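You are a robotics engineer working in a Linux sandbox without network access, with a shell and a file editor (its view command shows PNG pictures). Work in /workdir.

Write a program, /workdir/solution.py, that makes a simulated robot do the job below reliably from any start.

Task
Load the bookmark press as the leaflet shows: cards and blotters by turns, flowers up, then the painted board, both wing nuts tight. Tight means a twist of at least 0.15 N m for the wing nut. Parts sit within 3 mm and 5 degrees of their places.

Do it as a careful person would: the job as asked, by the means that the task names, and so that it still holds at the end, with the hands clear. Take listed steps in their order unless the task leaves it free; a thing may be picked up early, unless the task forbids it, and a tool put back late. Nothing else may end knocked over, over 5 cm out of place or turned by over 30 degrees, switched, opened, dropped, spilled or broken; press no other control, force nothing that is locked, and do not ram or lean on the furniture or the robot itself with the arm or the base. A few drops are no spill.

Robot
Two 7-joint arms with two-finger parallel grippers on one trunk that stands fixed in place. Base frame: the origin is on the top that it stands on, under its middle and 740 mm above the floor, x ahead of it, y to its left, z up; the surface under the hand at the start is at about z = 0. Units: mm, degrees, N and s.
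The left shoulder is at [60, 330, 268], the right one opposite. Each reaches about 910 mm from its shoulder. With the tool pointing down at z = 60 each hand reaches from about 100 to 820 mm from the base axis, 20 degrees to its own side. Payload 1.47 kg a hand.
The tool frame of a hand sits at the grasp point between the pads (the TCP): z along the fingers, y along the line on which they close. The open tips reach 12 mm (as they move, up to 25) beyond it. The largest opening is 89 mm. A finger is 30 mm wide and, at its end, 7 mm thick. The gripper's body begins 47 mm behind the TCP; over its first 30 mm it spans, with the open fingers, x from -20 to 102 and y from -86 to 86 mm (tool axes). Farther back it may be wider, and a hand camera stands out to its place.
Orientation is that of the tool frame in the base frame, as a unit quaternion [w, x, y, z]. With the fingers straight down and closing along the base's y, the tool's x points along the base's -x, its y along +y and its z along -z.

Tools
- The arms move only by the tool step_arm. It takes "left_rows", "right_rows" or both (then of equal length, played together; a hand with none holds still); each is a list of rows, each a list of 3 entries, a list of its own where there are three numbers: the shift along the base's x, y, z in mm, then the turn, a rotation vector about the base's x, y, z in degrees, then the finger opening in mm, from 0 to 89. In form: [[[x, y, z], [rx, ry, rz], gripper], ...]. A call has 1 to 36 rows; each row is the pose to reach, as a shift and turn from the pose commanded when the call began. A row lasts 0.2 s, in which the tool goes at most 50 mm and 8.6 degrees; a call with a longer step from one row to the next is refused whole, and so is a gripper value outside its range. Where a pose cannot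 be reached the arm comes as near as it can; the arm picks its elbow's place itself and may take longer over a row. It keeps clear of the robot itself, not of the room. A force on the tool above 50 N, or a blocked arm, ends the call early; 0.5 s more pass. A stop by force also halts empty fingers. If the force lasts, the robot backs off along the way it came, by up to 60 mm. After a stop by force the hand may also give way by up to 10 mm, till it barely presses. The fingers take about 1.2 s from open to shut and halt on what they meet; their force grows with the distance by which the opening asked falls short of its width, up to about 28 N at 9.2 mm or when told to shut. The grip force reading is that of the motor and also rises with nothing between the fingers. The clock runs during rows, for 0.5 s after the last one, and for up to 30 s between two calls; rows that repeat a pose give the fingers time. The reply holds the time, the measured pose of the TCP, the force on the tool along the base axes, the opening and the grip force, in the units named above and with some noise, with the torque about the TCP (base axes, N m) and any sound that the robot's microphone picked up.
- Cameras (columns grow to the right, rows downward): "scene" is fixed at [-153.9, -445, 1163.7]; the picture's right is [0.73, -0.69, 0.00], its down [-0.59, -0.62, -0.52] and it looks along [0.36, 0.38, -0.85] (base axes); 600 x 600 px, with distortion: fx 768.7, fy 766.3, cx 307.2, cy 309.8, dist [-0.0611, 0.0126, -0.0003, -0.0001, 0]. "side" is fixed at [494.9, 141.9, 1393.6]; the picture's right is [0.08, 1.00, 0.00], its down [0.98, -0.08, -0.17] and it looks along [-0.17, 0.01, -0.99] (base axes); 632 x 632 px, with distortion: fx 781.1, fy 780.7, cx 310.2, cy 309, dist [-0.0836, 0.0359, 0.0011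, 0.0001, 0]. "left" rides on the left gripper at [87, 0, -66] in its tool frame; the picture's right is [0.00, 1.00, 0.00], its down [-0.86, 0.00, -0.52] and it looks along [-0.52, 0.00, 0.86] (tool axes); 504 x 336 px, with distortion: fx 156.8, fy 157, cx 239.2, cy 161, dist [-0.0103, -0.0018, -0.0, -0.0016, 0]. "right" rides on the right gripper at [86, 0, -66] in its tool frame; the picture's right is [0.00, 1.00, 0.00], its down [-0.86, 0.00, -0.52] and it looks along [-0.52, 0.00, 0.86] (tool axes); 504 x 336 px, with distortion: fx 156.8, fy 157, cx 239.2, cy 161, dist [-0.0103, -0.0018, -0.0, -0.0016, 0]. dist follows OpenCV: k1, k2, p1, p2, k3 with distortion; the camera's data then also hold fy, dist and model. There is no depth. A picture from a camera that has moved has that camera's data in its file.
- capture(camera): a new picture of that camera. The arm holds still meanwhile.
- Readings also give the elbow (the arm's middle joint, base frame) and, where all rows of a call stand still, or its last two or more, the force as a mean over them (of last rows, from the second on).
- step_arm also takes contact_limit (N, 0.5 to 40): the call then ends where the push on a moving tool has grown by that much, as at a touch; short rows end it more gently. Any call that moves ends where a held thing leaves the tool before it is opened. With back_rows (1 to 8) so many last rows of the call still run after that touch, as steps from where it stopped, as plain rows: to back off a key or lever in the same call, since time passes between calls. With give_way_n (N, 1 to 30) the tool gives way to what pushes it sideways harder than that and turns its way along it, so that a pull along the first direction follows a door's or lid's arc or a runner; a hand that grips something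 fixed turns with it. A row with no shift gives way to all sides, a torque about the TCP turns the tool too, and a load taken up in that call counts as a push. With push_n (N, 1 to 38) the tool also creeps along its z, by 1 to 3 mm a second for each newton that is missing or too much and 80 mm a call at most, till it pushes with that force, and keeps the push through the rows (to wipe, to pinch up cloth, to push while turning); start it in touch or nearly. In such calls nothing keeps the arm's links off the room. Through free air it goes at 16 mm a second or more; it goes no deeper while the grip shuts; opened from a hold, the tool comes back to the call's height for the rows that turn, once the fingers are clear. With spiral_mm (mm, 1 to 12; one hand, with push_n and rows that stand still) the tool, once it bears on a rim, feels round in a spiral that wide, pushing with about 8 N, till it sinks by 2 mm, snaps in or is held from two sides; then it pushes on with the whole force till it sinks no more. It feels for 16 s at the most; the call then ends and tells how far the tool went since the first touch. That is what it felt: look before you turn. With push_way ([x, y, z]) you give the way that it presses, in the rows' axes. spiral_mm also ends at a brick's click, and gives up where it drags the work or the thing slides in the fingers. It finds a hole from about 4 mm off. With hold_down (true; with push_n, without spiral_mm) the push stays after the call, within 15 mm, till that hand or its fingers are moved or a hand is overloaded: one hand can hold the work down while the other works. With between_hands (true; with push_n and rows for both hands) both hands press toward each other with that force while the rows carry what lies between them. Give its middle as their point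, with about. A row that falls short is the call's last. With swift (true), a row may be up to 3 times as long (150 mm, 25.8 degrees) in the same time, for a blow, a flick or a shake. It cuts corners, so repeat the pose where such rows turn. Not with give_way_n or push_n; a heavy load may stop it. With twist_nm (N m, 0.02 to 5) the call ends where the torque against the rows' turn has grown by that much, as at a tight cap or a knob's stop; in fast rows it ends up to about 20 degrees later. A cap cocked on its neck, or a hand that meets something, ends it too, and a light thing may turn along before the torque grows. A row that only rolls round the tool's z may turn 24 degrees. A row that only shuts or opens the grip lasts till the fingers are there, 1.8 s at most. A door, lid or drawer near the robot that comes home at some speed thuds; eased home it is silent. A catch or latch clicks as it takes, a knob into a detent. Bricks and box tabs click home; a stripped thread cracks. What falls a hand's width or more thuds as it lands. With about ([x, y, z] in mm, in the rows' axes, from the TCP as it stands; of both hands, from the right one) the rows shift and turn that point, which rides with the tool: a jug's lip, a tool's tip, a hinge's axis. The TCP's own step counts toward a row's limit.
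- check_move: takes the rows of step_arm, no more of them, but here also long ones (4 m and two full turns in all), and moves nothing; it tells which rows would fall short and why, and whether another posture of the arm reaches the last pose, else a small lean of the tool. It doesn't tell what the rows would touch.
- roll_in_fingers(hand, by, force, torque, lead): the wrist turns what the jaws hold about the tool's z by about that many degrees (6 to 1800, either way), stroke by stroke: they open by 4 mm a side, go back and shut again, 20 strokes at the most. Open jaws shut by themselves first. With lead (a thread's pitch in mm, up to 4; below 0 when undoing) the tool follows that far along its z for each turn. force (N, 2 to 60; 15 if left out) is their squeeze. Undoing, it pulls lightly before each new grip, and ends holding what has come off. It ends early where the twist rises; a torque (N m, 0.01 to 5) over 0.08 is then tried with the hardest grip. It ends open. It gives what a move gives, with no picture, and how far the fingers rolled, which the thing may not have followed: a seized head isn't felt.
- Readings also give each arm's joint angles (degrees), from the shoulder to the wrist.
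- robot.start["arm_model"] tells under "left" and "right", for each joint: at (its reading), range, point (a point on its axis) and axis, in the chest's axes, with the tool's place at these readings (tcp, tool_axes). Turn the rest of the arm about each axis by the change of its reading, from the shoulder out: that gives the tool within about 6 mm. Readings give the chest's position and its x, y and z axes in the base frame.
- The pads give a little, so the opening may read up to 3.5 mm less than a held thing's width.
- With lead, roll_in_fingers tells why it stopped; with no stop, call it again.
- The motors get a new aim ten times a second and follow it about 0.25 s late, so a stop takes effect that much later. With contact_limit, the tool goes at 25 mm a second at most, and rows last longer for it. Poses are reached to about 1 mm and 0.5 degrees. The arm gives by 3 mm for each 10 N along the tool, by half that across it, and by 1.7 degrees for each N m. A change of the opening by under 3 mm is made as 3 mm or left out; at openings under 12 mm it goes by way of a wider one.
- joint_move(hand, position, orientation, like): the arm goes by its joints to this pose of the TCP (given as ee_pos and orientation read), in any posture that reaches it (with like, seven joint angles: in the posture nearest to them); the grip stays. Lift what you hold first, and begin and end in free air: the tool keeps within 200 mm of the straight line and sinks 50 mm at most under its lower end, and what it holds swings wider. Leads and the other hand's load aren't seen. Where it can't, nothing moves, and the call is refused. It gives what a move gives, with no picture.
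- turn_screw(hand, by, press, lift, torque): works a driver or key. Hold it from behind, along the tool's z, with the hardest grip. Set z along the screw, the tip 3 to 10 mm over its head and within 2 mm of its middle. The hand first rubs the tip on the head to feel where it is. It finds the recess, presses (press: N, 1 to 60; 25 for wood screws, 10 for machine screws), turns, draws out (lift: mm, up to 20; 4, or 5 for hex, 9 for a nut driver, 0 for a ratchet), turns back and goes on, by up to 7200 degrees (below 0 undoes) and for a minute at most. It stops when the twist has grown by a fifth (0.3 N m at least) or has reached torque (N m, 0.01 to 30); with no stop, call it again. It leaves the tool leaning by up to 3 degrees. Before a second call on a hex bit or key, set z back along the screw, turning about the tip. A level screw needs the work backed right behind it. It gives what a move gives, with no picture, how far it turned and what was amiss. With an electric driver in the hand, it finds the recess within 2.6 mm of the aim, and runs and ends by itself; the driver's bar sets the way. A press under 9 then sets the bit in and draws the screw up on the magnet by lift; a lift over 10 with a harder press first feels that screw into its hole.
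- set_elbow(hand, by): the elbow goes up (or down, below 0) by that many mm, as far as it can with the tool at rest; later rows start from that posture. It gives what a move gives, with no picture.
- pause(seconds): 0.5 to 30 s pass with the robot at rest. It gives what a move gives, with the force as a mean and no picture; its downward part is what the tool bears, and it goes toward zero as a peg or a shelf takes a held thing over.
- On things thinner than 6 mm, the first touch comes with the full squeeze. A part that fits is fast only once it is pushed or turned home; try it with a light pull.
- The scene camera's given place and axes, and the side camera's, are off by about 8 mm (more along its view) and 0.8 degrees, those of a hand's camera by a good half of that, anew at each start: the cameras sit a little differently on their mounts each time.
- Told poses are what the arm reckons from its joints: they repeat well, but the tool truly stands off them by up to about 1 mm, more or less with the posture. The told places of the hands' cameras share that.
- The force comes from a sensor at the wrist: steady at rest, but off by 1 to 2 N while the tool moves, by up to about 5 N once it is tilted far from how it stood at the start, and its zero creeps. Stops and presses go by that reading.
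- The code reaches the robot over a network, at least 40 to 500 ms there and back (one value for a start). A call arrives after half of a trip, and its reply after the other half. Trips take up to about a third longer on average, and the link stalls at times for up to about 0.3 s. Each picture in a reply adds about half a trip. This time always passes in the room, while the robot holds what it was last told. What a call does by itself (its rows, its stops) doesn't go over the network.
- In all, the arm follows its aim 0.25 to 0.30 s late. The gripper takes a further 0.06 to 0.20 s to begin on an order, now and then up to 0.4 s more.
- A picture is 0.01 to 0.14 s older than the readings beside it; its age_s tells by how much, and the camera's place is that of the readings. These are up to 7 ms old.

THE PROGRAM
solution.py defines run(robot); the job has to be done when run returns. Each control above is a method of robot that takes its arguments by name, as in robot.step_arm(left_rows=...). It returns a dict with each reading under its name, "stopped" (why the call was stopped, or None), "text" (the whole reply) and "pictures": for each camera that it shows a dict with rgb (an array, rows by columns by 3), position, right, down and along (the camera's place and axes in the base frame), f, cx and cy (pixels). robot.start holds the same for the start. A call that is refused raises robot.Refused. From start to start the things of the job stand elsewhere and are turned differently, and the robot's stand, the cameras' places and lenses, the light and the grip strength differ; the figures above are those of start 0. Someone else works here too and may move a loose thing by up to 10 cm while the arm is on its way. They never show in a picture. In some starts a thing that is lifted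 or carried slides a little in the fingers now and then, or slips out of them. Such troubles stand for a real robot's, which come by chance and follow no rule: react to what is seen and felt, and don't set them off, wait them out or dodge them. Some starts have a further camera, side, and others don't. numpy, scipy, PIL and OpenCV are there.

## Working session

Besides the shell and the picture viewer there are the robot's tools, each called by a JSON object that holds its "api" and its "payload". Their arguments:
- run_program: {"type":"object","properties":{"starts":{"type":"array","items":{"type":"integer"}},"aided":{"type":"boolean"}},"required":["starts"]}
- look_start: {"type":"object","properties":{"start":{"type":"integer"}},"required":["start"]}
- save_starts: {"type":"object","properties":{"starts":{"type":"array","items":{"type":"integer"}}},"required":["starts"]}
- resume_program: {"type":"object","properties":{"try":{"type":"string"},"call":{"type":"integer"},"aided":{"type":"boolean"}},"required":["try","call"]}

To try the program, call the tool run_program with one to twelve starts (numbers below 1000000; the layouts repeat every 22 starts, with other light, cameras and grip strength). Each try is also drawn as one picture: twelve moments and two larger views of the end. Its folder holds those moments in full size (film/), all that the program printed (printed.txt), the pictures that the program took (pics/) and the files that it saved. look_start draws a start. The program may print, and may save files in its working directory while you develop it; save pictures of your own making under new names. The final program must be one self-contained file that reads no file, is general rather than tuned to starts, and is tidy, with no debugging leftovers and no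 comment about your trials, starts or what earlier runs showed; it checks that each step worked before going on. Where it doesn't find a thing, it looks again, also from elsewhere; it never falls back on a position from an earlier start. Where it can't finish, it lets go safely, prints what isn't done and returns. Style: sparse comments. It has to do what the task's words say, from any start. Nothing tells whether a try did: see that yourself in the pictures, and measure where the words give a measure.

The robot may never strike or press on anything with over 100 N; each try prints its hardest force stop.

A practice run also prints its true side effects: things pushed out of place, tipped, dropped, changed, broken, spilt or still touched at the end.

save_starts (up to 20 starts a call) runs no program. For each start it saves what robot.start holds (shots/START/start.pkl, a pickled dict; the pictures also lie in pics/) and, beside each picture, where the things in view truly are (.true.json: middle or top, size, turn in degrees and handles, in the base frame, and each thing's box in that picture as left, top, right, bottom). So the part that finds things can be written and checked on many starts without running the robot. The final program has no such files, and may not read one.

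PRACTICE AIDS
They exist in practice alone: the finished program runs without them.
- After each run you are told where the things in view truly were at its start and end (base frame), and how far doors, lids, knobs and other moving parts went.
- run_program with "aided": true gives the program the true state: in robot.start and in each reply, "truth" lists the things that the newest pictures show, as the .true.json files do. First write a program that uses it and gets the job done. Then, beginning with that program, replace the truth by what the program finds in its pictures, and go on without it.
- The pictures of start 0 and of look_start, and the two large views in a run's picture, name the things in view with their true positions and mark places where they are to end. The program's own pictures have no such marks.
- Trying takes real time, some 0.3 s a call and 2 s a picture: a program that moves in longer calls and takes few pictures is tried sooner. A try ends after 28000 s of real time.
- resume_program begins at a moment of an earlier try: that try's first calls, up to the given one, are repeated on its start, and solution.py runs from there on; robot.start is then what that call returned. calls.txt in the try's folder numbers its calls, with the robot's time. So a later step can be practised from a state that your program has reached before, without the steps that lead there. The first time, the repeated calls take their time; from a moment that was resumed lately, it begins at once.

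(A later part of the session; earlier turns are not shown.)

{"api": "run_program", "payload": {"starts": [0,1,2,3,5,7,8,10,11,13,18,21], "aided": true}}

```text
start 0: the program ran to its end; ended at 2251 s after 1387 calls; force stops 0; side effects: none; picture: runs/030_start0/film.png
truly, at the start (base frame, mm): press base middle [313.0, 151.0, 25.0], turned -97.0 degrees; corrugated card middle [217.0, 442.0, 20.0], turned -90.0 degrees; daisy blotter middle [294.0, -108.0, 19.0], turned -90.0 degrees; corrugated card middle [303.0, 442.0, 20.0], turned -90.0 degrees; fern blotter middle [380.0, -108.0, 20.0], turned -90.0 degrees; corrugated card middle [389.0, 442.0, 20.0], turned -90.0 degrees; painted board middle [440.0, -132.0, 25.0], turned 71.0 degrees; wing nut middle [147.0, 35.0, 5.0], turned 45.0 degrees; wing nut middle [217.0, -220.0, 12.0], turned -166.0 degrees; blotter tray middle [356.0, -108.0, 9.0], turned -90.0 degrees; bookmark press leaflet middle [624.0, 150.0, 133.0], turned -90.0 degrees
truly, at the end (base frame, mm): press base middle [341.0, 147.0, 25.0], turned -97.0 degrees; corrugated card middle [217.0, 442.0, 20.0], turned -90.0 degrees; daisy blotter middle [134.0, 181.0, 1.0], turned -6.0 degrees; corrugated card middle [129.0, 134.0, 4.0], turned -5.0 degrees; fern blotter middle [385.0, -111.0, 19.0], turned -90.0 degrees; corrugated card middle [341.0, 146.0, 16.0], turned -96.0 degrees; painted board middle [399.0, -352.0, 6.0], turned 175.0 degrees; wing nut middle [147.0, 35.0, 5.0], turned 45.0 degrees; wing nut middle [221.0, -223.0, 12.0], turned -167.0 degrees; card tray middle [303.0, 442.0, 9.0], turned -90.0 degrees
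Looking again: dropped.
Looking again: dropped.
Looking again: the left hand did not arrive (stopped in row 8 (left hand): the held thing left the tool; the commanded pose is now the measured one).
Looking again: the left hand did not arrive (stopped in row 16 (left hand): the held thing left the tool; the commanded pose is now the measured one).
Looking again: the press is not to be seen.
Looking again: dropped.
Looking again: the press is not to be seen.
Looking again: the press is not to be seen.
Looking again: the press is not to be seen.
Stopped: the press is not to be seen. Not done: layer 3 (card), layer 4 (fern), layer 5 (card), layer 6 (board).

start 1: the program ran to its end; ended at 1330 s after 962 calls; force stops 0; side effects: none; picture: runs/030_start1/film.png
truly, at the start (base frame, mm): press base middle [350.0, 131.0, 25.0], turned -116.0 degrees; corrugated card middle [222.0, 461.0, 20.0], turned -102.0 degrees; daisy blotter middle [293.0, -130.0, 19.0], turned -90.0 degrees; corrugated card middle [306.0, 442.0, 20.0], turned -102.0 degrees; fern blotter middle [379.0, -130.0, 19.0], turned -90.0 degrees; corrugated card middle [390.0, 423.0, 20.0], turned -102.0 degrees; painted board middle [481.0, -165.0, 25.0], turned -34.0 degrees; wing nut middle [196.0, 147.0, 5.0], turned -19.0 degrees; wing nut middle [145.0, -154.0, 5.0], turned 147.0 degrees; blotter tray middle [355.0, -130.0, 9.0], turned -90.0 degrees; bookmark press leaflet middle [624.0, 148.0, 133.0], turned -90.0 degrees
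truly, at the end (base frame, mm): press base middle [352.0, 130.0, 25.0], turned -117.0 degrees; corrugated card middle [351.0, 129.0, 29.0], turned 63.0 degrees; daisy blotter middle [352.0, 129.0, 19.0], turned 63.0 degrees; corrugated card middle [352.0, 129.0, 22.0], turned -117.0 degrees; fern blotter middle [357.0, 151.0, 25.0], turned -91.0 degrees; corrugated card middle [352.0, 129.0, 16.0], turned -117.0 degrees; painted board middle [351.0, 129.0, 37.0], turned 62.0 degrees; wing nut middle [196.0, 147.0, 5.0], turned -19.0 degrees; wing nut middle [145.0, -154.0, 5.0], turned 147.0 degrees; card tray middle [306.0, 442.0, 9.0], turned -102.0 degrees
Looking again: dropped.
Looking again: dropped.
Looking again: dropped.
Looking again: dropped.
Looking again: dropped.
Looking again: dropped.
The press is loaded and both wing nuts are tight.

start 2: the program ran to its end; ended at 2439 s after 1547 calls; force stops 0; side effects: none; picture: runs/030_start2/film.png
truly, at the start (base frame, mm): press base middle [324.0, 97.0, 25.0], turned 17.0 degrees; corrugated card middle [242.0, 450.0, 20.0], turned -100.0 degrees; daisy blotter middle [259.0, -184.0, 19.0], turned -77.0 degrees; corrugated card middle [327.0, 436.0, 20.0], turned -100.0 degrees; fern blotter middle [343.0, -167.0, 19.0], turned -76.0 degrees; corrugated card middle [412.0, 422.0, 20.0], turned -100.0 degrees; painted board middle [348.0, -111.0, 26.0], turned -165.0 degrees; wing nut middle [199.0, -84.0, 11.0], turned -169.0 degrees; wing nut middle [170.0, -273.0, 9.0], turned -15.0 degrees; bookmark press leaflet middle [623.0, 36.0, 133.0], turned -87.0 degrees; blotter tray middle [319.0, -172.0, 9.0], turned -77.0 degrees
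truly, at the end (base frame, mm): press base middle [333.0, 69.0, 25.0], turned 8.0 degrees; corrugated card middle [333.0, 68.0, 29.0], turned -172.0 degrees; daisy blotter middle [332.0, 69.0, 19.0], turned 8.0 degrees; corrugated card middle [332.0, 69.0, 22.0], turned -171.0 degrees; fern blotter middle [333.0, 69.0, 25.0], turned 8.0 degrees; corrugated card middle [333.0, 69.0, 16.0], turned 8.0 degrees; painted board middle [333.0, 68.0, 37.0], turned -172.0 degrees; wing nut middle [199.0, -83.0, 11.0], turned -168.0 degrees; wing nut middle [172.0, -276.0, 6.0], turned -19.0 degrees; card tray middle [327.0, 436.0, 9.0], turned -100.0 degrees
Looking again: dropped.
Looking again: dropped.
Looking again: dropped.
Looking again: the card does not stay in the fingers.
Looking again: the right hand did not arrive (stopped in row 17 (right hand): the held thing left the tool; the commanded pose is now the measured one).
Looking again: the left hand did not arrive (stopped in row 6 (left hand): the held thing left the tool; the commanded pose is now the measured one).
Looking again: the fern is not where it was.
Looking again: dropped.
Looking again: dropped.
The press is loaded and both wing nuts are tight.

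start 3: the program ran to its end; ended at 1671 s after 1049 calls; force stops 0; side effects: none; picture: runs/030_start3/film.png
truly, at the start (base frame, mm): press base middle [305.0, 145.0, 25.0], turned -171.0 degrees; corrugated card middle [242.0, 462.0, 20.0], turned -78.0 degrees; daisy blotter middle [211.0, -82.0, 19.0], turned -104.0 degrees; corrugated card middle [326.0, 479.0, 20.0], turned -78.0 degrees; fern blotter middle [295.0, -102.0, 19.0], turned -104.0 degrees; corrugated card middle [410.0, 497.0, 20.0], turned -78.0 degrees; painted board middle [442.0, -166.0, 19.0], turned -15.0 degrees; wing nut middle [145.0, -27.0, 12.0], turned -121.0 degrees; wing nut middle [140.0, -133.0, 11.0], turned 90.0 degrees; bookmark press leaflet middle [631.0, 132.0, 133.0], turned -90.0 degrees; blotter tray middle [272.0, -96.0, 9.0], turned -104.0 degrees
truly, at the end (base frame, mm): press base middle [309.0, 130.0, 25.0], turned -172.0 degrees; corrugated card middle [310.0, 129.0, 22.0], turned 8.0 degrees; daisy blotter middle [310.0, 129.0, 19.0], turned -172.0 degrees; corrugated card middle [310.0, 130.0, 16.0], turned -172.0 degrees; fern blotter middle [309.0, 130.0, 25.0], turned -171.0 degrees; corrugated card middle [309.0, 130.0, 29.0], turned 8.0 degrees; painted board middle [308.0, 130.0, 37.0], turned 9.0 degrees; wing nut middle [145.0, -27.0, 12.0], turned -121.0 degrees; wing nut middle [140.0, -133.0, 11.0], turned 90.0 degrees; card tray middle [326.0, 479.0, 9.0], turned -78.0 degrees
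Looking again: dropped.
Looking again: the left hand did not arrive (stopped in row 13 (left hand): the held thing left the tool; the commanded pose is now the measured one).
Looking again: dropped.
Looking again: the left hand did not arrive (stopped in row 19 (left hand): the held thing left the tool; the commanded pose is now the measured one).
Looking again: dropped.
Looking again: dropped.
Looking again: dropped.
The press is loaded and both wing nuts are tight.

start 5: the program ran to its end; ended at 1329 s after 951 calls; force stops 0; side effects: none; picture: runs/030_start5/film.png
truly, at the start (base frame, mm): press base middle [72.0, 130.0, 25.0], turned 1.0 degrees; corrugated card middle [210.0, 468.0, 20.0], turned -95.0 degrees; daisy blotter middle [243.0, -80.0, 19.0], turned -90.0 degrees; corrugated card middle [296.0, 461.0, 20.0], turned -95.0 degrees; fern blotter middle [329.0, -80.0, 19.0], turned -90.0 degrees; corrugated card middle [381.0, 454.0, 20.0], turned -95.0 degrees; painted board middle [416.0, -134.0, 25.0], turned 162.0 degrees; wing nut middle [200.0, 61.0, 9.0], turned -16.0 degrees; wing nut middle [37.0, -142.0, 5.0], turned -144.0 degrees; bookmark press leaflet middle [574.0, 200.0, 133.0], turned -90.0 degrees; blotter tray middle [305.0, -80.0, 9.0], turned -90.0 degrees
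truly, at the end (base frame, mm): press base middle [291.0, 190.0, 25.0], turned 16.0 degrees; corrugated card middle [527.0, 613.0, 2.0], turned 123.0 degrees; daisy blotter middle [291.0, 191.0, 19.0], turned -164.0 degrees; corrugated card middle [291.0, 191.0, 22.0], turned 16.0 degrees; fern blotter middle [291.0, 191.0, 26.0], turned -164.0 degrees; corrugated card middle [291.0, 191.0, 16.0], turned -164.0 degrees; painted board middle [384.0, -273.0, 6.0], turned 171.0 degrees; wing nut middle [200.0, 61.0, 9.0], turned -16.0 degrees; wing nut middle [37.0, -142.0, 5.0], turned -144.0 degrees; card tray middle [296.0, 461.0, 9.0], turned -95.0 degrees
Looking again: dropped.
Looking again: dropped.
Looking again: dropped.
Looking again: dropped.
Looking again: the press is not to be seen.
Looking again: the press is not to be seen.
Looking again: the press is not to be seen.
Stopped: the press is not to be seen. Not done: layer 6 (board).

start 7: the program ran to its end; ended at 1115 s after 803 calls; force stops 0; side effects: none; picture: runs/030_start7/film.png
truly, at the start (base frame, mm): press base middle [292.0, 150.0, 25.0], turned -17.0 degrees; corrugated card middle [130.0, 530.0, 20.0], turned -91.0 degrees; daisy blotter middle [219.0, -72.0, 19.0], turned -94.0 degrees; corrugated card middle [216.0, 529.0, 20.0], turned -91.0 degrees; fern blotter middle [305.0, -78.0, 19.0], turned -94.0 degrees; corrugated card middle [302.0, 528.0, 20.0], turned -91.0 degrees; painted board middle [337.0, -56.0, 26.0], turned 13.0 degrees; wing nut middle [137.0, 151.0, 5.0], turned -65.0 degrees; wing nut middle [152.0, -96.0, 11.0], turned -74.0 degrees; bookmark press leaflet middle [567.0, 166.0, 133.0], turned -88.0 degrees; blotter tray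 middle [281.0, -77.0, 9.0], turned -94.0 degrees
truly, at the end (base frame, mm): press base middle [292.0, 150.0, 25.0], turned -17.0 degrees; corrugated card middle [130.0, 530.0, 20.0], turned -91.0 degrees; daisy blotter middle [291.0, 150.0, 19.0], turned 163.0 degrees; corrugated card middle [292.0, 150.0, 23.0], turned -17.0 degrees; fern blotter middle [283.0, 287.0, 1.0], turned -18.0 degrees; corrugated card middle [291.0, 150.0, 16.0], turned 163.0 degrees; painted board middle [337.0, -316.0, 6.0], turned 179.0 degrees; wing nut middle [137.0, 151.0, 5.0], turned -65.0 degrees; wing nut middle [152.0, -96.0, 11.0], turned -74.0 degrees; card tray middle [216.0, 529.0, 9.0], turned -91.0 degrees
Looking again: dropped.
Looking again: dropped.
Looking again: dropped.
Looking again: dropped.
Looking again: the press is not as it should be.
Looking again: the press is not to be seen.
Looking again: the press is not to be seen.
Looking again: the press is not to be seen.
Stopped: the press is not to be seen. Not done: layer 5 (card), layer 6 (board).

start 8: the program ran to its end; ended at 986 s after 757 calls; force stops 0; side effects: none; picture: runs/030_start8/film.png
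truly, at the start (base frame, mm): press base middle [231.0, 222.0, 25.0], turned 94.0 degrees; corrugated card middle [231.0, 544.0, 20.0], turned -102.0 degrees; daisy blotter middle [293.0, -80.0, 19.0], turned -90.0 degrees; corrugated card middle [315.0, 526.0, 20.0], turned -102.0 degrees; fern blotter middle [379.0, -80.0, 19.0], turned -90.0 degrees; corrugated card middle [399.0, 508.0, 20.0], turned -102.0 degrees; painted board middle [467.0, -106.0, 24.0], turned 81.0 degrees; wing nut middle [186.0, 31.0, 8.0], turned 33.0 degrees; wing nut middle [169.0, -71.0, 5.0], turned 103.0 degrees; bookmark press leaflet middle [624.0, 200.0, 133.0], turned -90.0 degrees; blotter tray middle [355.0, -80.0, 9.0], turned -90.0 degrees
truly, at the end (base frame, mm): press base middle [271.0, 222.0, 25.0], turned 79.0 degrees; corrugated card middle [231.0, 544.0, 20.0], turned -102.0 degrees; daisy blotter middle [271.0, 222.0, 19.0], turned -101.0 degrees; corrugated card middle [272.0, 222.0, 22.0], turned -101.0 degrees; fern blotter middle [269.0, 222.0, 40.0], turned -100.0 degrees; corrugated card middle [271.0, 221.0, 16.0], turned -101.0 degrees; painted board middle [468.0, -307.0, 6.0], turned -174.0 degrees; wing nut middle [186.0, 31.0, 8.0], turned 33.0 degrees; wing nut middle [169.0, -71.0, 5.0], turned 103.0 degrees; card tray middle [315.0, 526.0, 9.0], turned -102.0 degrees
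Looking again: dropped.
Looking again: dropped.
Looking again: dropped.
Looking again: the press is not as it should be.
Looking again: the press is not to be seen.
Looking again: the press is not to be seen.
Looking again: the press is not to be seen.
Stopped: the press is not to be seen. Not done: layer 5 (card), layer 6 (board).

start 10: the program ran to its end; ended at 1499 s after 984 calls; force stops 0; side effects: none; picture: runs/030_start10/film.png
truly, at the start (base frame, mm): press base middle [209.0, 113.0, 25.0], turned 24.0 degrees; corrugated card middle [217.0, 453.0, 20.0], turned -87.0 degrees; daisy blotter middle [293.0, -130.0, 19.0], turned -90.0 degrees; corrugated card middle [303.0, 457.0, 20.0], turned -87.0 degrees; fern blotter middle [379.0, -131.0, 25.0], turned -90.0 degrees; corrugated card middle [389.0, 461.0, 20.0], turned -87.0 degrees; painted board middle [425.0, -216.0, 22.0], turned 22.0 degrees; wing nut middle [216.0, -93.0, 12.0], turned -92.0 degrees; wing nut middle [83.0, -182.0, 5.0], turned -124.0 degrees; blotter tray middle [355.0, -130.0, 9.0], turned -90.0 degrees; bookmark press leaflet middle [624.0, 150.0, 133.0], turned -90.0 degrees
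truly, at the end (base frame, mm): press base middle [209.0, 113.0, 25.0], turned 23.0 degrees; corrugated card middle [210.0, 111.0, 42.0], turned -158.0 degrees; daisy blotter middle [210.0, 114.0, 19.0], turned 23.0 degrees; corrugated card middle [210.0, 114.0, 22.0], turned -157.0 degrees; fern blotter middle [210.0, 113.0, 26.0], turned 23.0 degrees; corrugated card middle [209.0, 113.0, 16.0], turned -157.0 degrees; painted board middle [525.0, -336.0, 6.0], turned 7.0 degrees; wing nut middle [216.0, -93.0, 12.0], turned -92.0 degrees; wing nut middle [83.0, -182.0, 5.0], turned -124.0 degrees; card tray middle [303.0, 457.0, 9.0], turned -87.0 degrees
Looking again: dropped.
Looking again: dropped.
Looking again: dropped.
Looking again: dropped.
Looking again: the press is not as it should be.
Looking again: the press is not as it should be.
Looking again: the press is not as it should be.
Looking again: the press is not as it should be.
Stopped: the press is not as it should be. Not done: layer 6 (board).

start 11: the program ran to its end; ended at 1205 s after 848 calls; force stops 0; side effects: none; picture: runs/030_start11/film.png
truly, at the start (base frame, mm): press base middle [242.0, 171.0, 25.0], turned -86.0 degrees; corrugated card middle [256.0, 456.0, 20.0], turned -83.0 degrees; daisy blotter middle [249.0, -118.0, 19.0], turned -96.0 degrees; corrugated card middle [342.0, 467.0, 20.0], turned -83.0 degrees; fern blotter middle [335.0, -128.0, 20.0], turned -96.0 degrees; corrugated card middle [427.0, 477.0, 20.0], turned -83.0 degrees; painted board middle [388.0, -162.0, 25.0], turned -113.0 degrees; wing nut middle [147.0, -81.0, 8.0], turned 119.0 degrees; wing nut middle [201.0, -346.0, 5.0], turned 147.0 degrees; blotter tray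 middle [311.0, -125.0, 9.0], turned -96.0 degrees; bookmark press leaflet middle [630.0, 248.0, 133.0], turned -91.0 degrees
truly, at the end (base frame, mm): press base middle [242.0, 171.0, 25.0], turned -87.0 degrees; corrugated card middle [241.0, 170.0, 42.0], turned -86.0 degrees; daisy blotter middle [241.0, 171.0, 19.0], turned -87.0 degrees; corrugated card middle [242.0, 170.0, 22.0], turned -87.0 degrees; fern blotter middle [244.0, 194.0, 43.0], turned -75.0 degrees; corrugated card middle [242.0, 171.0, 16.0], turned -87.0 degrees; painted board middle [549.0, -282.0, 6.0], turned -113.0 degrees; wing nut middle [147.0, -81.0, 8.0], turned 119.0 degrees; wing nut middle [201.0, -346.0, 5.0], turned 147.0 degrees; card tray middle [342.0, 467.0, 9.0], turned -83.0 degrees
Looking again: dropped.
Looking again: dropped.
Looking again: dropped.
Looking again: dropped.
Looking again: the press is not to be seen.
Looking again: the press is not as it should be.
Looking again: the press is not to be seen.
Looking again: the press is not to be seen.
Looking again: the press is not to be seen.
Stopped: the press is not to be seen. Not done: layer 6 (board).

start 13: the program ran to its end; ended at 1561 s after 1061 calls; force stops 3, the hardest at 50 N; side effects: none; picture: runs/030_start13/film.png
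truly, at the start (base frame, mm): press base middle [229.0, -92.0, 25.0], turned 41.0 degrees; corrugated card middle [200.0, 171.0, 20.0], turned -88.0 degrees; daisy blotter middle [293.0, -430.0, 19.0], turned -90.0 degrees; corrugated card middle [286.0, 173.0, 20.0], turned -88.0 degrees; fern blotter middle [379.0, -430.0, 19.0], turned -90.0 degrees; corrugated card middle [372.0, 176.0, 20.0], turned -88.0 degrees; painted board middle [417.0, -411.0, 26.0], turned 69.0 degrees; wing nut middle [220.0, -314.0, 12.0], turned 162.0 degrees; wing nut middle [123.0, -604.0, 5.0], turned 106.0 degrees; bookmark press leaflet middle [614.0, -46.0, 133.0], turned -91.0 degrees; blotter tray middle [355.0, -430.0, 9.0], turned -90.0 degrees; card tray middle [286.0, 173.0, 9.0], turned -88.0 degrees
truly, at the end (base frame, mm): press base middle [225.0, -85.0, 25.0], turned 41.0 degrees; corrugated card middle [225.0, -85.0, 20.0], turned -139.0 degrees; daisy blotter middle [293.0, -430.0, 19.0], turned -90.0 degrees; corrugated card middle [286.0, 173.0, 20.0], turned -88.0 degrees; fern blotter middle [379.0, -430.0, 19.0], turned -90.0 degrees; corrugated card middle [244.0, -129.0, 11.0], turned -139.0 degrees; painted board middle [558.0, -613.0, 6.0], turned 39.0 degrees; wing nut middle [220.0, -314.0, 12.0], turned 162.0 degrees; wing nut middle [123.0, -604.0, 5.0], turned 106.0 degrees; blotter tray middle [355.0, -430.0, 9.0], turned -90.0 degrees
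Looking again: dropped.
Looking again: the card does not stay in the fingers.
Looking again: the stack is not as high as it should be.
Looking again: the stack is not as high as it should be.
Stopped: the stack is not as high as it should be. Not done: layer 1 (card), layer 2 (daisy), layer 3 (card), layer 4 (fern), layer 5 (card), layer 6 (board).

start 18: the program ran to its end; ended at 1597 s after 1157 calls; force stops 0; side effects: none; picture: runs/030_start18/film.png
truly, at the start (base frame, mm): press base middle [349.0, -154.0, 25.0], turned 91.0 degrees; corrugated card middle [186.0, 107.0, 20.0], turned -84.0 degrees; daisy blotter middle [271.0, -471.0, 19.0], turned -89.0 degrees; corrugated card middle [272.0, 117.0, 20.0], turned -84.0 degrees; fern blotter middle [357.0, -470.0, 24.0], turned -89.0 degrees; corrugated card middle [357.0, 127.0, 20.0], turned -84.0 degrees; painted board middle [412.0, -542.0, 24.0], turned 84.0 degrees; wing nut middle [211.0, -443.0, 11.0], turned -77.0 degrees; wing nut middle [218.0, -620.0, 9.0], turned -57.0 degrees; bookmark press leaflet middle [618.0, -201.0, 133.0], turned -93.0 degrees; card tray middle [272.0, 117.0, 9.0], turned -84.0 degrees
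truly, at the end (base frame, mm): press base middle [348.0, -151.0, 25.0], turned 89.0 degrees; corrugated card middle [347.0, -150.0, 22.0], turned -91.0 degrees; daisy blotter middle [347.0, -150.0, 19.0], turned -91.0 degrees; corrugated card middle [347.0, -151.0, 16.0], turned -91.0 degrees; fern blotter middle [347.0, -150.0, 25.0], turned -91.0 degrees; corrugated card middle [348.0, -150.0, 29.0], turned 89.0 degrees; painted board middle [348.0, -150.0, 37.0], turned -91.0 degrees; wing nut middle [211.0, -443.0, 11.0], turned -77.0 degrees; wing nut middle [218.0, -620.0, 9.0], turned -57.0 degrees; blotter tray middle [333.0, -470.0, 9.0], turned -89.0 degrees
Looking again: dropped.
Looking again: the right hand did not arrive (stopped in row 8 (right hand): the held thing left the tool; the commanded pose is now the measured one).
Looking again: dropped.
Looking again: dropped.
Looking again: the left hand did not arrive (stopped in row 13 (left hand): the held thing left the tool; the commanded pose is now the measured one).
Looking again: dropped.
Looking again: dropped.
Looking again: dropped.
The press is loaded and both wing nuts are tight.

start 21: the program ran to its end; ended at 1262 s after 943 calls; force stops 0; side effects: none; picture: runs/030_start21/film.png
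truly, at the start (base frame, mm): press base middle [374.0, 243.0, 25.0], turned -144.0 degrees; corrugated card middle [225.0, 478.0, 20.0], turned -91.0 degrees; daisy blotter middle [293.0, -130.0, 19.0], turned -90.0 degrees; corrugated card middle [311.0, 477.0, 20.0], turned -91.0 degrees; fern blotter middle [379.0, -130.0, 22.0], turned -89.0 degrees; corrugated card middle [397.0, 475.0, 20.0], turned -91.0 degrees; painted board middle [441.0, -43.0, 23.0], turned 64.0 degrees; wing nut middle [360.0, 100.0, 5.0], turned 47.0 degrees; wing nut middle [108.0, -147.0, 5.0], turned 71.0 degrees; bookmark press leaflet middle [627.0, 172.0, 133.0], turned -90.0 degrees; blotter tray middle [355.0, -130.0, 9.0], turned -90.0 degrees; card tray middle [311.0, 477.0, 9.0], turned -91.0 degrees
truly, at the end (base frame, mm): press base middle [398.0, 215.0, 25.0], turned -154.0 degrees; corrugated card middle [397.0, 215.0, 28.0], turned -154.0 degrees; daisy blotter middle [399.0, 214.0, 19.0], turned -154.0 degrees; corrugated card middle [399.0, 214.0, 22.0], turned -154.0 degrees; fern blotter middle [391.0, 248.0, 25.0], turned -179.0 degrees; corrugated card middle [399.0, 214.0, 16.0], turned -154.0 degrees; painted board middle [398.0, 215.0, 36.0], turned 26.0 degrees; wing nut middle [360.0, 100.0, 5.0], turned 47.0 degrees; wing nut middle [108.0, -147.0, 5.0], turned 71.0 degrees; card tray middle [311.0, 478.0, 9.0], turned -91.0 degrees
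Looking again: dropped.
Looking again: dropped.
Looking again: dropped.
Looking again: dropped.
Looking again: dropped.
The press is loaded and both wing nuts are tight.
```

```bash
cd /workdir && cat > dev/ev.sh <<'EOF'
#!/bin/bash
awk '/^shot/{s=$2; next} /^(DROP|TROUBLE|STEP|press |fallen|truly|bites|part|felt|grasp|threaded|bolts|sheet|nut |survey)/{print NR" #"s" "$0}' /workdir/runs/$1/out.txt | grep -v "${2:-^\$}" | cut -c1-${3:-215}
EOF
chmod +x dev/ev.sh; grep -h '^felt' runs/030*/out.txt | awk '{printf "%.1f ", $2}'; echo; for s in 1 21; do echo == $s; dev/ev.sh 030_start$s 'survey\|grasp\|sheet' | sed -n '/STEP layer 4/,/STEP layer 5/p'; done
```

```text
14.2 18.1 14.1 17.9 18.1 18.3 14.1 22.1 22.0 22.0 14.3 18.0 14.1 18.3 14.1 17.9 14.4 14.3 18.2 18.4 18.1 17.9 
== 1
723 #117 STEP layer 4 (fern) real 1000
734 #119 bolts [12 11] [12 11]
735 #119 press right 3 [351.84 129.31 24.5 63.15 0. 0. ]  ('T', [351.0, 130.0, 25.0], -117.0, 0)
764 #124 DROP 4 fern 2 [-26.38 4.51 61. 20.16 -0.01 -0.16] ('T', [356.0, 151.0, 26.0], -91.0, 0) ('T', [351.0, 130.0, 25.0], -117.0, 0)
765 #124 TROUBLE dropped
783 #127 bolts [16 21] [15 21]
784 #127 press left 4 [351.85 129.42 27. 62.99 0. 0. ]  ('T', [351.0, 130.0, 25.0], -117.0, 0)
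828 #137 bolts [15 15] [15 15]
829 #137 press left 4 [351.88 129.07 27. 62.91 0. 0. ]  ('T', [351.0, 130.0, 25.0], -117.0, 0)
839 #137 STEP layer 5 (card) real 1140
== 21
879 #130 STEP layer 4 (fern) real 1156
890 #132 bolts [13 11] [13 11]
891 #132 press right 3 [397.48 212.69 24.5 27.28 0. 0. ]  ('T', [397.0, 213.0, 25.0], -153.0, 0)
919 #137 DROP 4 fern 2 [-11.16 -29.59 60.7 -23.52 0.12 -0.23] ('T', [389.0, 246.0, 24.0], -177.0, 19) ('T', [397.0, 213.0, 25.0], -153.0, 0)
920 #137 TROUBLE dropped
937 #140 bolts [22 18] [22 18]
938 #140 press left 4 [397.93 213.78 27. 27.09 0. 0. ]  ('T', [397.0, 213.0, 25.0], -153.0, 0)
984 #150 bolts [18 16] [17 16]
985 #150 press left 4 [397.82 213.56 27. 27.34 0. 0. ]  ('T', [397.0, 213.0, 25.0], -153.0, 0)
995 #150 STEP layer 5 (card) real 1288
```

```bash
cd /workdir && for s in 7 8 10; do echo == $s; dev/ev.sh 030_start$s 'survey\|grasp\|sheet\|bolts' | tail -22; done
```

```text
== 7
478 #77 press left 2 [291.48 150.35 20.5 163.18 0. 0. ]  ('T', [292.0, 150.0, 25.0], -17.0, 0)
507 #82 DROP 3 card 0 [-5.23 -2.36 62.4 0.44 0.03 0.23] ('T', [291.0, 152.0, 39.0], 164.0, 10) ('T', [292.0, 150.0, 25.0], -17.0, 0)
508 #82 TROUBLE dropped
528 #85 fallen card [ 1.04 -1.31 20.68 1.71 9.41 -0.39] 0.77
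529 #85 truly ('T', [291.0, 150.0, 16.0], 163.0, 0) ('T', [292.0, 150.0, 25.0], -17.0, 0)
530 #85 bites [ 8.81 8.81 8.81 8.81 8.81 8.81 8.81 8.81 12.79 8.81 8.81 8.81 8.81 8.81 8.81 7.63 6.02 7.48]
593 #95 press left 2 [290.86 150.52 20.5 163.22 0. 0. ]  ('T', [292.0, 150.0, 25.0], -17.0, 0)
613 #97 press left 2 [291.19 150.13 20.5 163.2 0. 0. ]  ('T', [292.0, 150.0, 25.0], -17.0, 0)
644 #103 threaded 0 [-0.34 -0.64 -6.54 -0.08 0.06 0.12] ('T', [292.0, 150.0, 47.0], -17.0, 0) ('T', [292.0, 150.0, 25.0], -17.0, 0)
657 #105 press left 3 [292.02 150.52 24.5 163.36 0. 0. ]  ('T', [292.0, 150.0, 25.0], -17.0, 0)
658 #105 STEP layer 4 (fern) real 946
677 #107 press right 3 [292.4 150.84 24.5 163.55 0. 0. ]  ('T', [292.0, 150.0, 25.0], -17.0, 0)
705 #112 DROP 4 fern 3 [ 69.91 -0.37 60. -16.88 0.08 -0.14] ('T', [238.0, 202.0, 23.0], -34.0, 22) ('T', [292.0, 150.0, 25.0], -17.0, 0)
706 #112 TROUBLE dropped
725 #115 press left 4 [292.21 150.61 27. 163.09 0. 0. ]  ('T', [292.0, 150.0, 25.0], -17.0, 0)
773 #125 press left 4 [291.66 150.44 27. 163.41 0. 0. ]  ('T', [292.0, 150.0, 25.0], -17.0, 0)
783 #125 STEP layer 5 (card) real 1093
792 #127 TROUBLE the press is not as it should be
839 #137 TROUBLE the press is not to be seen
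882 #147 TROUBLE the press is not to be seen
930 #157 TROUBLE the press is not to be seen
976 #167 TROUBLE the press is not to be seen
== 8
420 #73 DROP 3 card 1 [-3.13 1.04 53.7 -1.54 0.14 -0.18] ('T', [271.0, 221.0, 16.0], -101.0, 0) ('T', [271.0, 222.0, 25.0], 79.0, 0)
421 #73 TROUBLE dropped
444 #76 fallen card [-1.41 -1.01 34.34 -1.4 0.2 1.16] 0.79
445 #76 truly ('T', [271.0, 221.0, 16.0], -101.0, 0) ('T', [271.0, 222.0, 25.0], 79.0, 0)
446 #76 bites [ 8.43 8.43 8.43 8.43 8.43 8.43 8.43 8.43 12.42 8.43 8.43 8.43 8.43 8.43 8.43 8.43 8.43 12.42]
507 #86 press left 2 [ 270.86 222.7 20.5 -101.15 0. 0. ]  ('T', [271.0, 222.0, 25.0], 79.0, 0)
529 #88 press left 2 [ 270.7 222.06 20.5 -101.18 0. 0. ]  ('T', [271.0, 222.0, 25.0], 79.0, 0)
560 #94 threaded 0 [ 0.23 -0.98 -0.14 -0. -0.12 -0.48] ('T', [272.0, 222.0, 53.0], -101.0, 0) ('T', [271.0, 222.0, 25.0], 79.0, 0)
568 #96 threaded 1 [ 0.1 0.56 -6.99 0.55 0.48 0.35] ('T', [271.0, 222.0, 46.0], -101.0, 1) ('T', [271.0, 222.0, 25.0], 79.0, 0)
581 #98 press left 3 [ 270.28 222.19 24.5 -100.7 0. 0. ]  ('T', [271.0, 222.0, 25.0], 79.0, 0)
582 #98 STEP layer 4 (fern) real 805
594 #100 press right 3 [ 271.27 221.79 24.5 -100.85 0. 0. ]  ('T', [271.0, 222.0, 25.0], 79.0, 0)
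625 #106 DROP 4 fern 1 [-5.15 -1.76 45.3 0.73 0.73 0.02] ('T', [269.0, 222.0, 40.0], -100.0, 8) ('T', [271.0, 222.0, 25.0], 79.0, 0)
626 #106 TROUBLE dropped
648 #109 press left 4 [ 270.55 222.42 27. -100.65 0. 0. ]  ('T', [271.0, 222.0, 25.0], 79.0, 0)
694 #119 press left 4 [ 270.57 224.4 27. -100.7 0. 0. ]  ('T', [271.0, 222.0, 25.0], 79.0, 0)
704 #119 STEP layer 5 (card) real 946
719 #121 TROUBLE the press is not as it should be
767 #131 TROUBLE the press is not to be seen
815 #141 TROUBLE the press is not to be seen
863 #151 TROUBLE the press is not to be seen
911 #161 TROUBLE the press is not to be seen
== 10
706 #109 truly ('T', [211.0, 113.0, 52.0], 23.0, 0) ('T', [209.0, 113.0, 25.0], 24.0, 0)
707 #109 bites [ 7.55 7.55 7.55 7.55 7.55 7.55 7.55 7.55 11.54 7.55 7.55 7.55 7.55 7.55 7.55 7.55 7.55 11.54]
768 #119 press left 3 [208.55 112.86 24.5 23.12 0. 0. ]  ('T', [209.0, 113.0, 25.0], 24.0, 0)
791 #121 press left 3 [208.91 113.07 24.5 23.11 0. 0. ]  ('T', [209.0, 113.0, 25.0], 24.0, 0)
822 #127 threaded 0 [-0.09 0.11 -7.24 -0.23 0.15 -0.18] ('T', [209.0, 113.0, 45.0], 23.0, 0) ('T', [209.0, 113.0, 25.0], 24.0, 0)
836 #129 press left 4 [209.34 112.83 27. 22.98 0. 0. ]  ('T', [209.0, 113.0, 25.0], 23.0, 0)
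837 #129 STEP layer 5 (card) real 1221
847 #131 press left 4 [209.06 113.08 27. 23.03 0. 0. ]  ('T', [209.0, 113.0, 25.0], 23.0, 0)
876 #136 DROP 5 card 0 [-23.06 2.23 56.7 -1.47 -0.02 0.11] ('T', [210.0, 114.0, 22.0], -157.0, 0) ('T', [209.0, 113.0, 25.0], 23.0, 0)
877 #136 TROUBLE dropped
897 #139 press left 5 [212.15 113.84 31. 23.35 0. 0. ]  ('T', [209.0, 113.0, 25.0], 23.0, 0)
944 #149 press left 5 [210.29 111.78 31. 22.24 0. 0. ]  ('T', [209.0, 113.0, 25.0], 23.0, 0)
954 #149 STEP layer 6 (board) real 1374
976 #151 TROUBLE the press is not as it should be
1019 #161 press left 5 [209.86 111.94 31. 22.31 0. 0. ]  ('T', [209.0, 113.0, 25.0], 23.0, 0)
1051 #163 TROUBLE the press is not as it should be
1094 #173 press left 5 [209.71 112. 31. 22.37 0. 0. ]  ('T', [209.0, 113.0, 25.0], 23.0, 0)
1126 #175 TROUBLE the press is not as it should be
1169 #185 press left 5 [209.96 112.05 31. 22.28 0. 0. ]  ('T', [209.0, 113.0, 25.0], 23.0, 0)
1201 #187 TROUBLE the press is not as it should be
1243 #197 press left 5 [209.91 111.85 31. 22.29 0. 0. ]  ('T', [209.0, 113.0, 25.0], 23.0, 0)
1269 #199 TROUBLE the press is not as it should be
```

```bash
cd /workdir && for s in 13; do echo == $s; dev/ev.sh 030_start$s 'survey\|bolts' | sed -n '/STEP layer 1/,$p' | head -70; done
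```

```text
== 13
140 #25 STEP layer 1 (card) real 200
151 #27 press left 0 [229.3 -91.36 14. 41.16 0. 0. ]  ('T', [229.0, -92.0, 25.0], 41.0, 0)
164 #30 sheet [372.04 175.93 23.19 92.28 0.71 -2.47] ('T', [372.0, 176.0, 20.0], -88.0, 0)
167 #30 grasp [-4. -0.55 12.79 -0. 0. 2.47] [0. 0. 0. 0.18 0.26 0.25 0.25 0.04 0.17 0. 0. 0.08 0.34 0.34 0.35 0.22 0.01 0.02]
180 #32 DROP 1 card 2 [-19.66 -16.43 71.3 -7.04 -0.03 0.11] ('T', [242.0, -131.0, 12.0], -138.0, 20) ('T', [229.0, -92.0, 25.0], 41.0, 0)
181 #32 TROUBLE dropped
199 #35 press right 1 [228.34 -92.58 18. 40.94 0. 0. ]  ('T', [229.0, -92.0, 25.0], 41.0, 0)
200 #35 fallen card [-14.75 -40.4 0.24 0.94 -0.01 22.05] 0.55
201 #35 truly ('T', [242.0, -131.0, 12.0], -138.0, 20) ('T', [229.0, -92.0, 25.0], 41.0, 0)
202 #35 bites [ 2.17 2.17 2.17 2.17 -16.58 -19.01 -19.01 -16.58 -14.02 2.17 2.18 2.18 2.18 2.18 2.18 2.19 -18.98 2.64]
205 #35 grasp [ 4. 2.76 19.63 180. 0. 0. ]
223 #38 press right 1 [227.58 -90.7 18. 40.94 0. 0. ]  ('T', [228.0, -90.0, 25.0], 41.0, 0)
224 #38 fallen card [-14.94 -39. 0.26 -0.1 0.04 21.98] 0.54
225 #38 truly ('T', [241.0, -129.0, 12.0], -139.0, 22) ('T', [228.0, -90.0, 25.0], 41.0, 0)
226 #38 bites [ 2.23 2.23 2.24 2.25 -18.99 -23.04 -18.99 -18.99 -13.99 2.22 2.21 2.21 2.2 2.19 2.19 2.18 -19.09 2.62]
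227 #38 part [ 26.86 -30.97 0. ] [0.12 0.05]
248 #41 press right 1 [227.28 -90.95 18. 40.88 0. 0. ]  ('T', [228.0, -90.0, 25.0], 41.0, 0)
249 #41 fallen card [-14.54 -40.63 0.51 0.01 0.05 22.53] 0.58
250 #41 truly ('T', [241.0, -130.0, 12.0], -139.0, 21) ('T', [228.0, -90.0, 25.0], 41.0, 0)
251 #41 bites [ 2.16 2.17 2.18 2.18 -15.87 -18.34 -18.34 -18.33 -13.35 2.16 2.15 2.14 2.13 2.13 2.12 2.11 -18.46 2.58]
254 #41 grasp [ 3.99 2.84 19.64 180. 0. -0. ]
272 #44 press right 1 [227.29 -90.77 18. 40.93 0. 0. ]  ('T', [228.0, -90.0, 25.0], 41.0, 0)
273 #44 fallen card [-14.59 -39.6 0.43 -0.06 0.01 22.49] 0.53
274 #44 truly ('T', [241.0, -129.0, 12.0], -139.0, 22) ('T', [228.0, -90.0, 25.0], 41.0, 0)
275 #44 bites [ 2.11 2.12 2.12 2.12 -18.48 -18.48 -18.48 -18.48 -13.49 2.11 2.11 2.11 2.11 2.11 2.1 2.1 -18.51 2.57]
276 #44 part [ 26.47 -30.52 0. ] [0.05 0.11]
298 #47 press right 1 [227.54 -90.49 18. 40.9 0. 0. ]  ('T', [228.0, -90.0, 25.0], 41.0, 0)
299 #47 fallen card [-14.69 -40.82 0.42 0.03 0.01 22.47] 0.57
300 #47 truly ('T', [241.0, -130.0, 12.0], -139.0, 21) ('T', [228.0, -90.0, 25.0], 41.0, 0)
301 #47 bites [ 2.12 2.12 2.12 2.13 -16.03 -18.5 -18.5 -18.5 -13.51 2.12 2.12 2.11 2.11 2.11 2.11 2.11 -18.53 2.57]
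304 #47 grasp [ 4. 2.85 19.68 180. 0. 0. ]
321 #50 press right 1 [227.14 -89.88 18. 41.08 0. 0. ]  ('T', [228.0, -89.0, 25.0], 41.0, 0)
322 #50 fallen card [-14.36 -38.64 1.47 -0.02 -0.06 24.77] 0.52
323 #50 truly ('T', [240.0, -127.0, 13.0], -139.0, 22) ('T', [228.0, -89.0, 25.0], 41.0, 0)
324 #50 bites [ 1.91 1.9 1.89 1.88 -15.91 -20.1 -15.92 -15.93 -10.96 1.92 1.93 1.94 1.95 1.96 1.97 1.98 -15.76 2.6 ]
325 #50 part [ 27.18 -31.18 0. ] [0.12 0.07]
383 #60 press right 1 [227.6 -89.73 18. 41.13 0. 0. ]  ('T', [228.0, -89.0, 25.0], 41.0, 0)
398 #60 felt 14.100000000000001
411 #62 press left 0 [228.32 -89.09 14. 41.11 0. 0. ]  ('T', [228.0, -89.0, 25.0], 41.0, 0)
433 #65 sheet [ 245.03 -132.97 12.8 41.16 0.43 19.89] ('T', [244.0, -132.0, 11.0], -139.0, 19)
437 #65 grasp [-4.04 1.96 18.23 0. 0. 0. ] [0.5 0.5 0.5 0.5 0.5 0.48 0.48 0.35 0.43 0.5 0.5 0.5 0.5 0.5 0.5 0.5 0.46 0.48]
469 #68 sheet [ 240.24 -126.72 14.59 41.06 0.34 25.33] ('T', [239.0, -126.0, 13.0], -139.0, 23)
472 #68 grasp [-4.04 2.61 18.31 0. 0. -0. ] [0.5 0.5 0.5 0.5 0.48 0.44 0.45 0.32 0.42 0.5 0.5 0.5 0.5 0.5 0.5 0.5 0.42 0.46]
504 #71 sheet [ 239.5 -125.67 13.92 40.93 0. 25.34] ('T', [238.0, -125.0, 13.0], -140.0, 23)
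507 #71 grasp [-4. 2.87 18.86 0. 0. 0. ] [0.5 0.5 0.5 0.5 0.49 0.45 0.44 0.31 0.4 0.5 0.5 0.5 0.5 0.5 0.5 0.5 0.44 0.47]
539 #74 sheet [ 237.58 -123.93 15.13 40.85 0.17 25.91] ('T', [236.0, -123.0, 13.0], -140.0, 24)
543 #74 grasp [-4.02 2.5 17.96 -0. -0. 0. ] [0.5 0.5 0.5 0.5 0.49 0.44 0.42 0.33 0.4 0.5 0.5 0.5 0.5 0.5 0.5 0.5 0.41 0.46]
566 #77 sheet [ 236.87 -122.88 14.81 40.73 0.18 26.86] ('T', [236.0, -122.0, 13.0], -140.0, 25)
569 #77 grasp [-4.02 2.89 18.51 0. 0. -0. ] [0.5 0.5 0.5 0.5 0.5 0.42 0.42 0.31 0.39 0.5 0.5 0.5 0.5 0.5 0.5 0.48 0.4 0.45]
585 #78 TROUBLE the card does not stay in the fingers
605 #81 press right 0 [223.99 -86.87 14. 40.67 0. 0. ]  ('T', [225.0, -86.0, 25.0], 40.0, 0)
606 #81 fallen card [-13.96 -37.77 2.47 -0.17 -0.04 27.33] 0.45
607 #81 truly ('T', [236.0, -123.0, 13.0], -140.0, 23) ('T', [225.0, -86.0, 25.0], 40.0, 0)
608 #81 bites [ 1.61 1.61 1.6 1.6 -13.13 -17.4 -17.4 -13.14 -12.37 1.62 1.62 1.63 1.63 1.64 1.64 1.65 -13.05 2.4 ]
612 #81 grasp [ 4.01 3.82 20.18 -180. -0. -0. ]
630 #84 press right 0 [223.73 -85.56 14. 40.68 0. 0. ]  ('T', [224.0, -85.0, 25.0], 40.0, 0)
631 #84 fallen card [-13.64 -35.68 3.2 -0.2 0.01 29.27] 0.39
632 #84 truly ('T', [234.0, -120.0, 14.0], -140.0, 25) ('T', [224.0, -85.0, 25.0], 40.0, 0)
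633 #84 bites [ 1.41 1.42 1.42 1.42 -11.08 -15.39 -15.39 -15.38 -10.4 1.41 1.41 1.41 1.41 1.41 1.41 1.4 -15.41 2.25]
634 #84 part [ 28.89 -33.61 0. ] [0.13 0.23]
656 #87 press right 0 [223.73 -85.25 14. 40.77 0. 0. ]  ('T', [224.0, -85.0, 25.0], 40.0, 0)
657 #87 fallen card [-14.53 -38.51 1.22 -0.04 -0.03 24.32] 0.52
658 #87 truly ('T', [237.0, -123.0, 13.0], -140.0, 22) ('T', [224.0, -85.0, 25.0], 40.0, 0)
659 #87 bites [ 1.91 1.91 1.9 1.9 -16.43 -20.6 -20.59 -16.44 -15.52 1.92 1.92 1.92 1.93 1.93 1.94 1.94 -16.37 2.51]
665 #87 grasp [ 4. 3.2 19.88 180. 0. -0. ]
684 #90 press right 0 [223.72 -85.53 14. 40.81 0. 0. ]  ('T', [224.0, -85.0, 25.0], 40.0, 0)
685 #90 fallen card [-14. -38.1 2.17 -0.11 -0. 26.67] 0.48
686 #90 truly ('T', [236.0, -122.0, 13.0], -140.0, 23) ('T', [224.0, -85.0, 25.0], 40.0, 0)
687 #90 bites [ 1.66 1.66 1.66 1.66 -13.84 -18.08 -18.08 -13.84 -13.05 1.66 1.66 1.66 1.66 1.66 1.66 1.66 -13.83 2.36]
688 #90 part [ 27.39 -31.72 0. ] [0.24 0.05]
```

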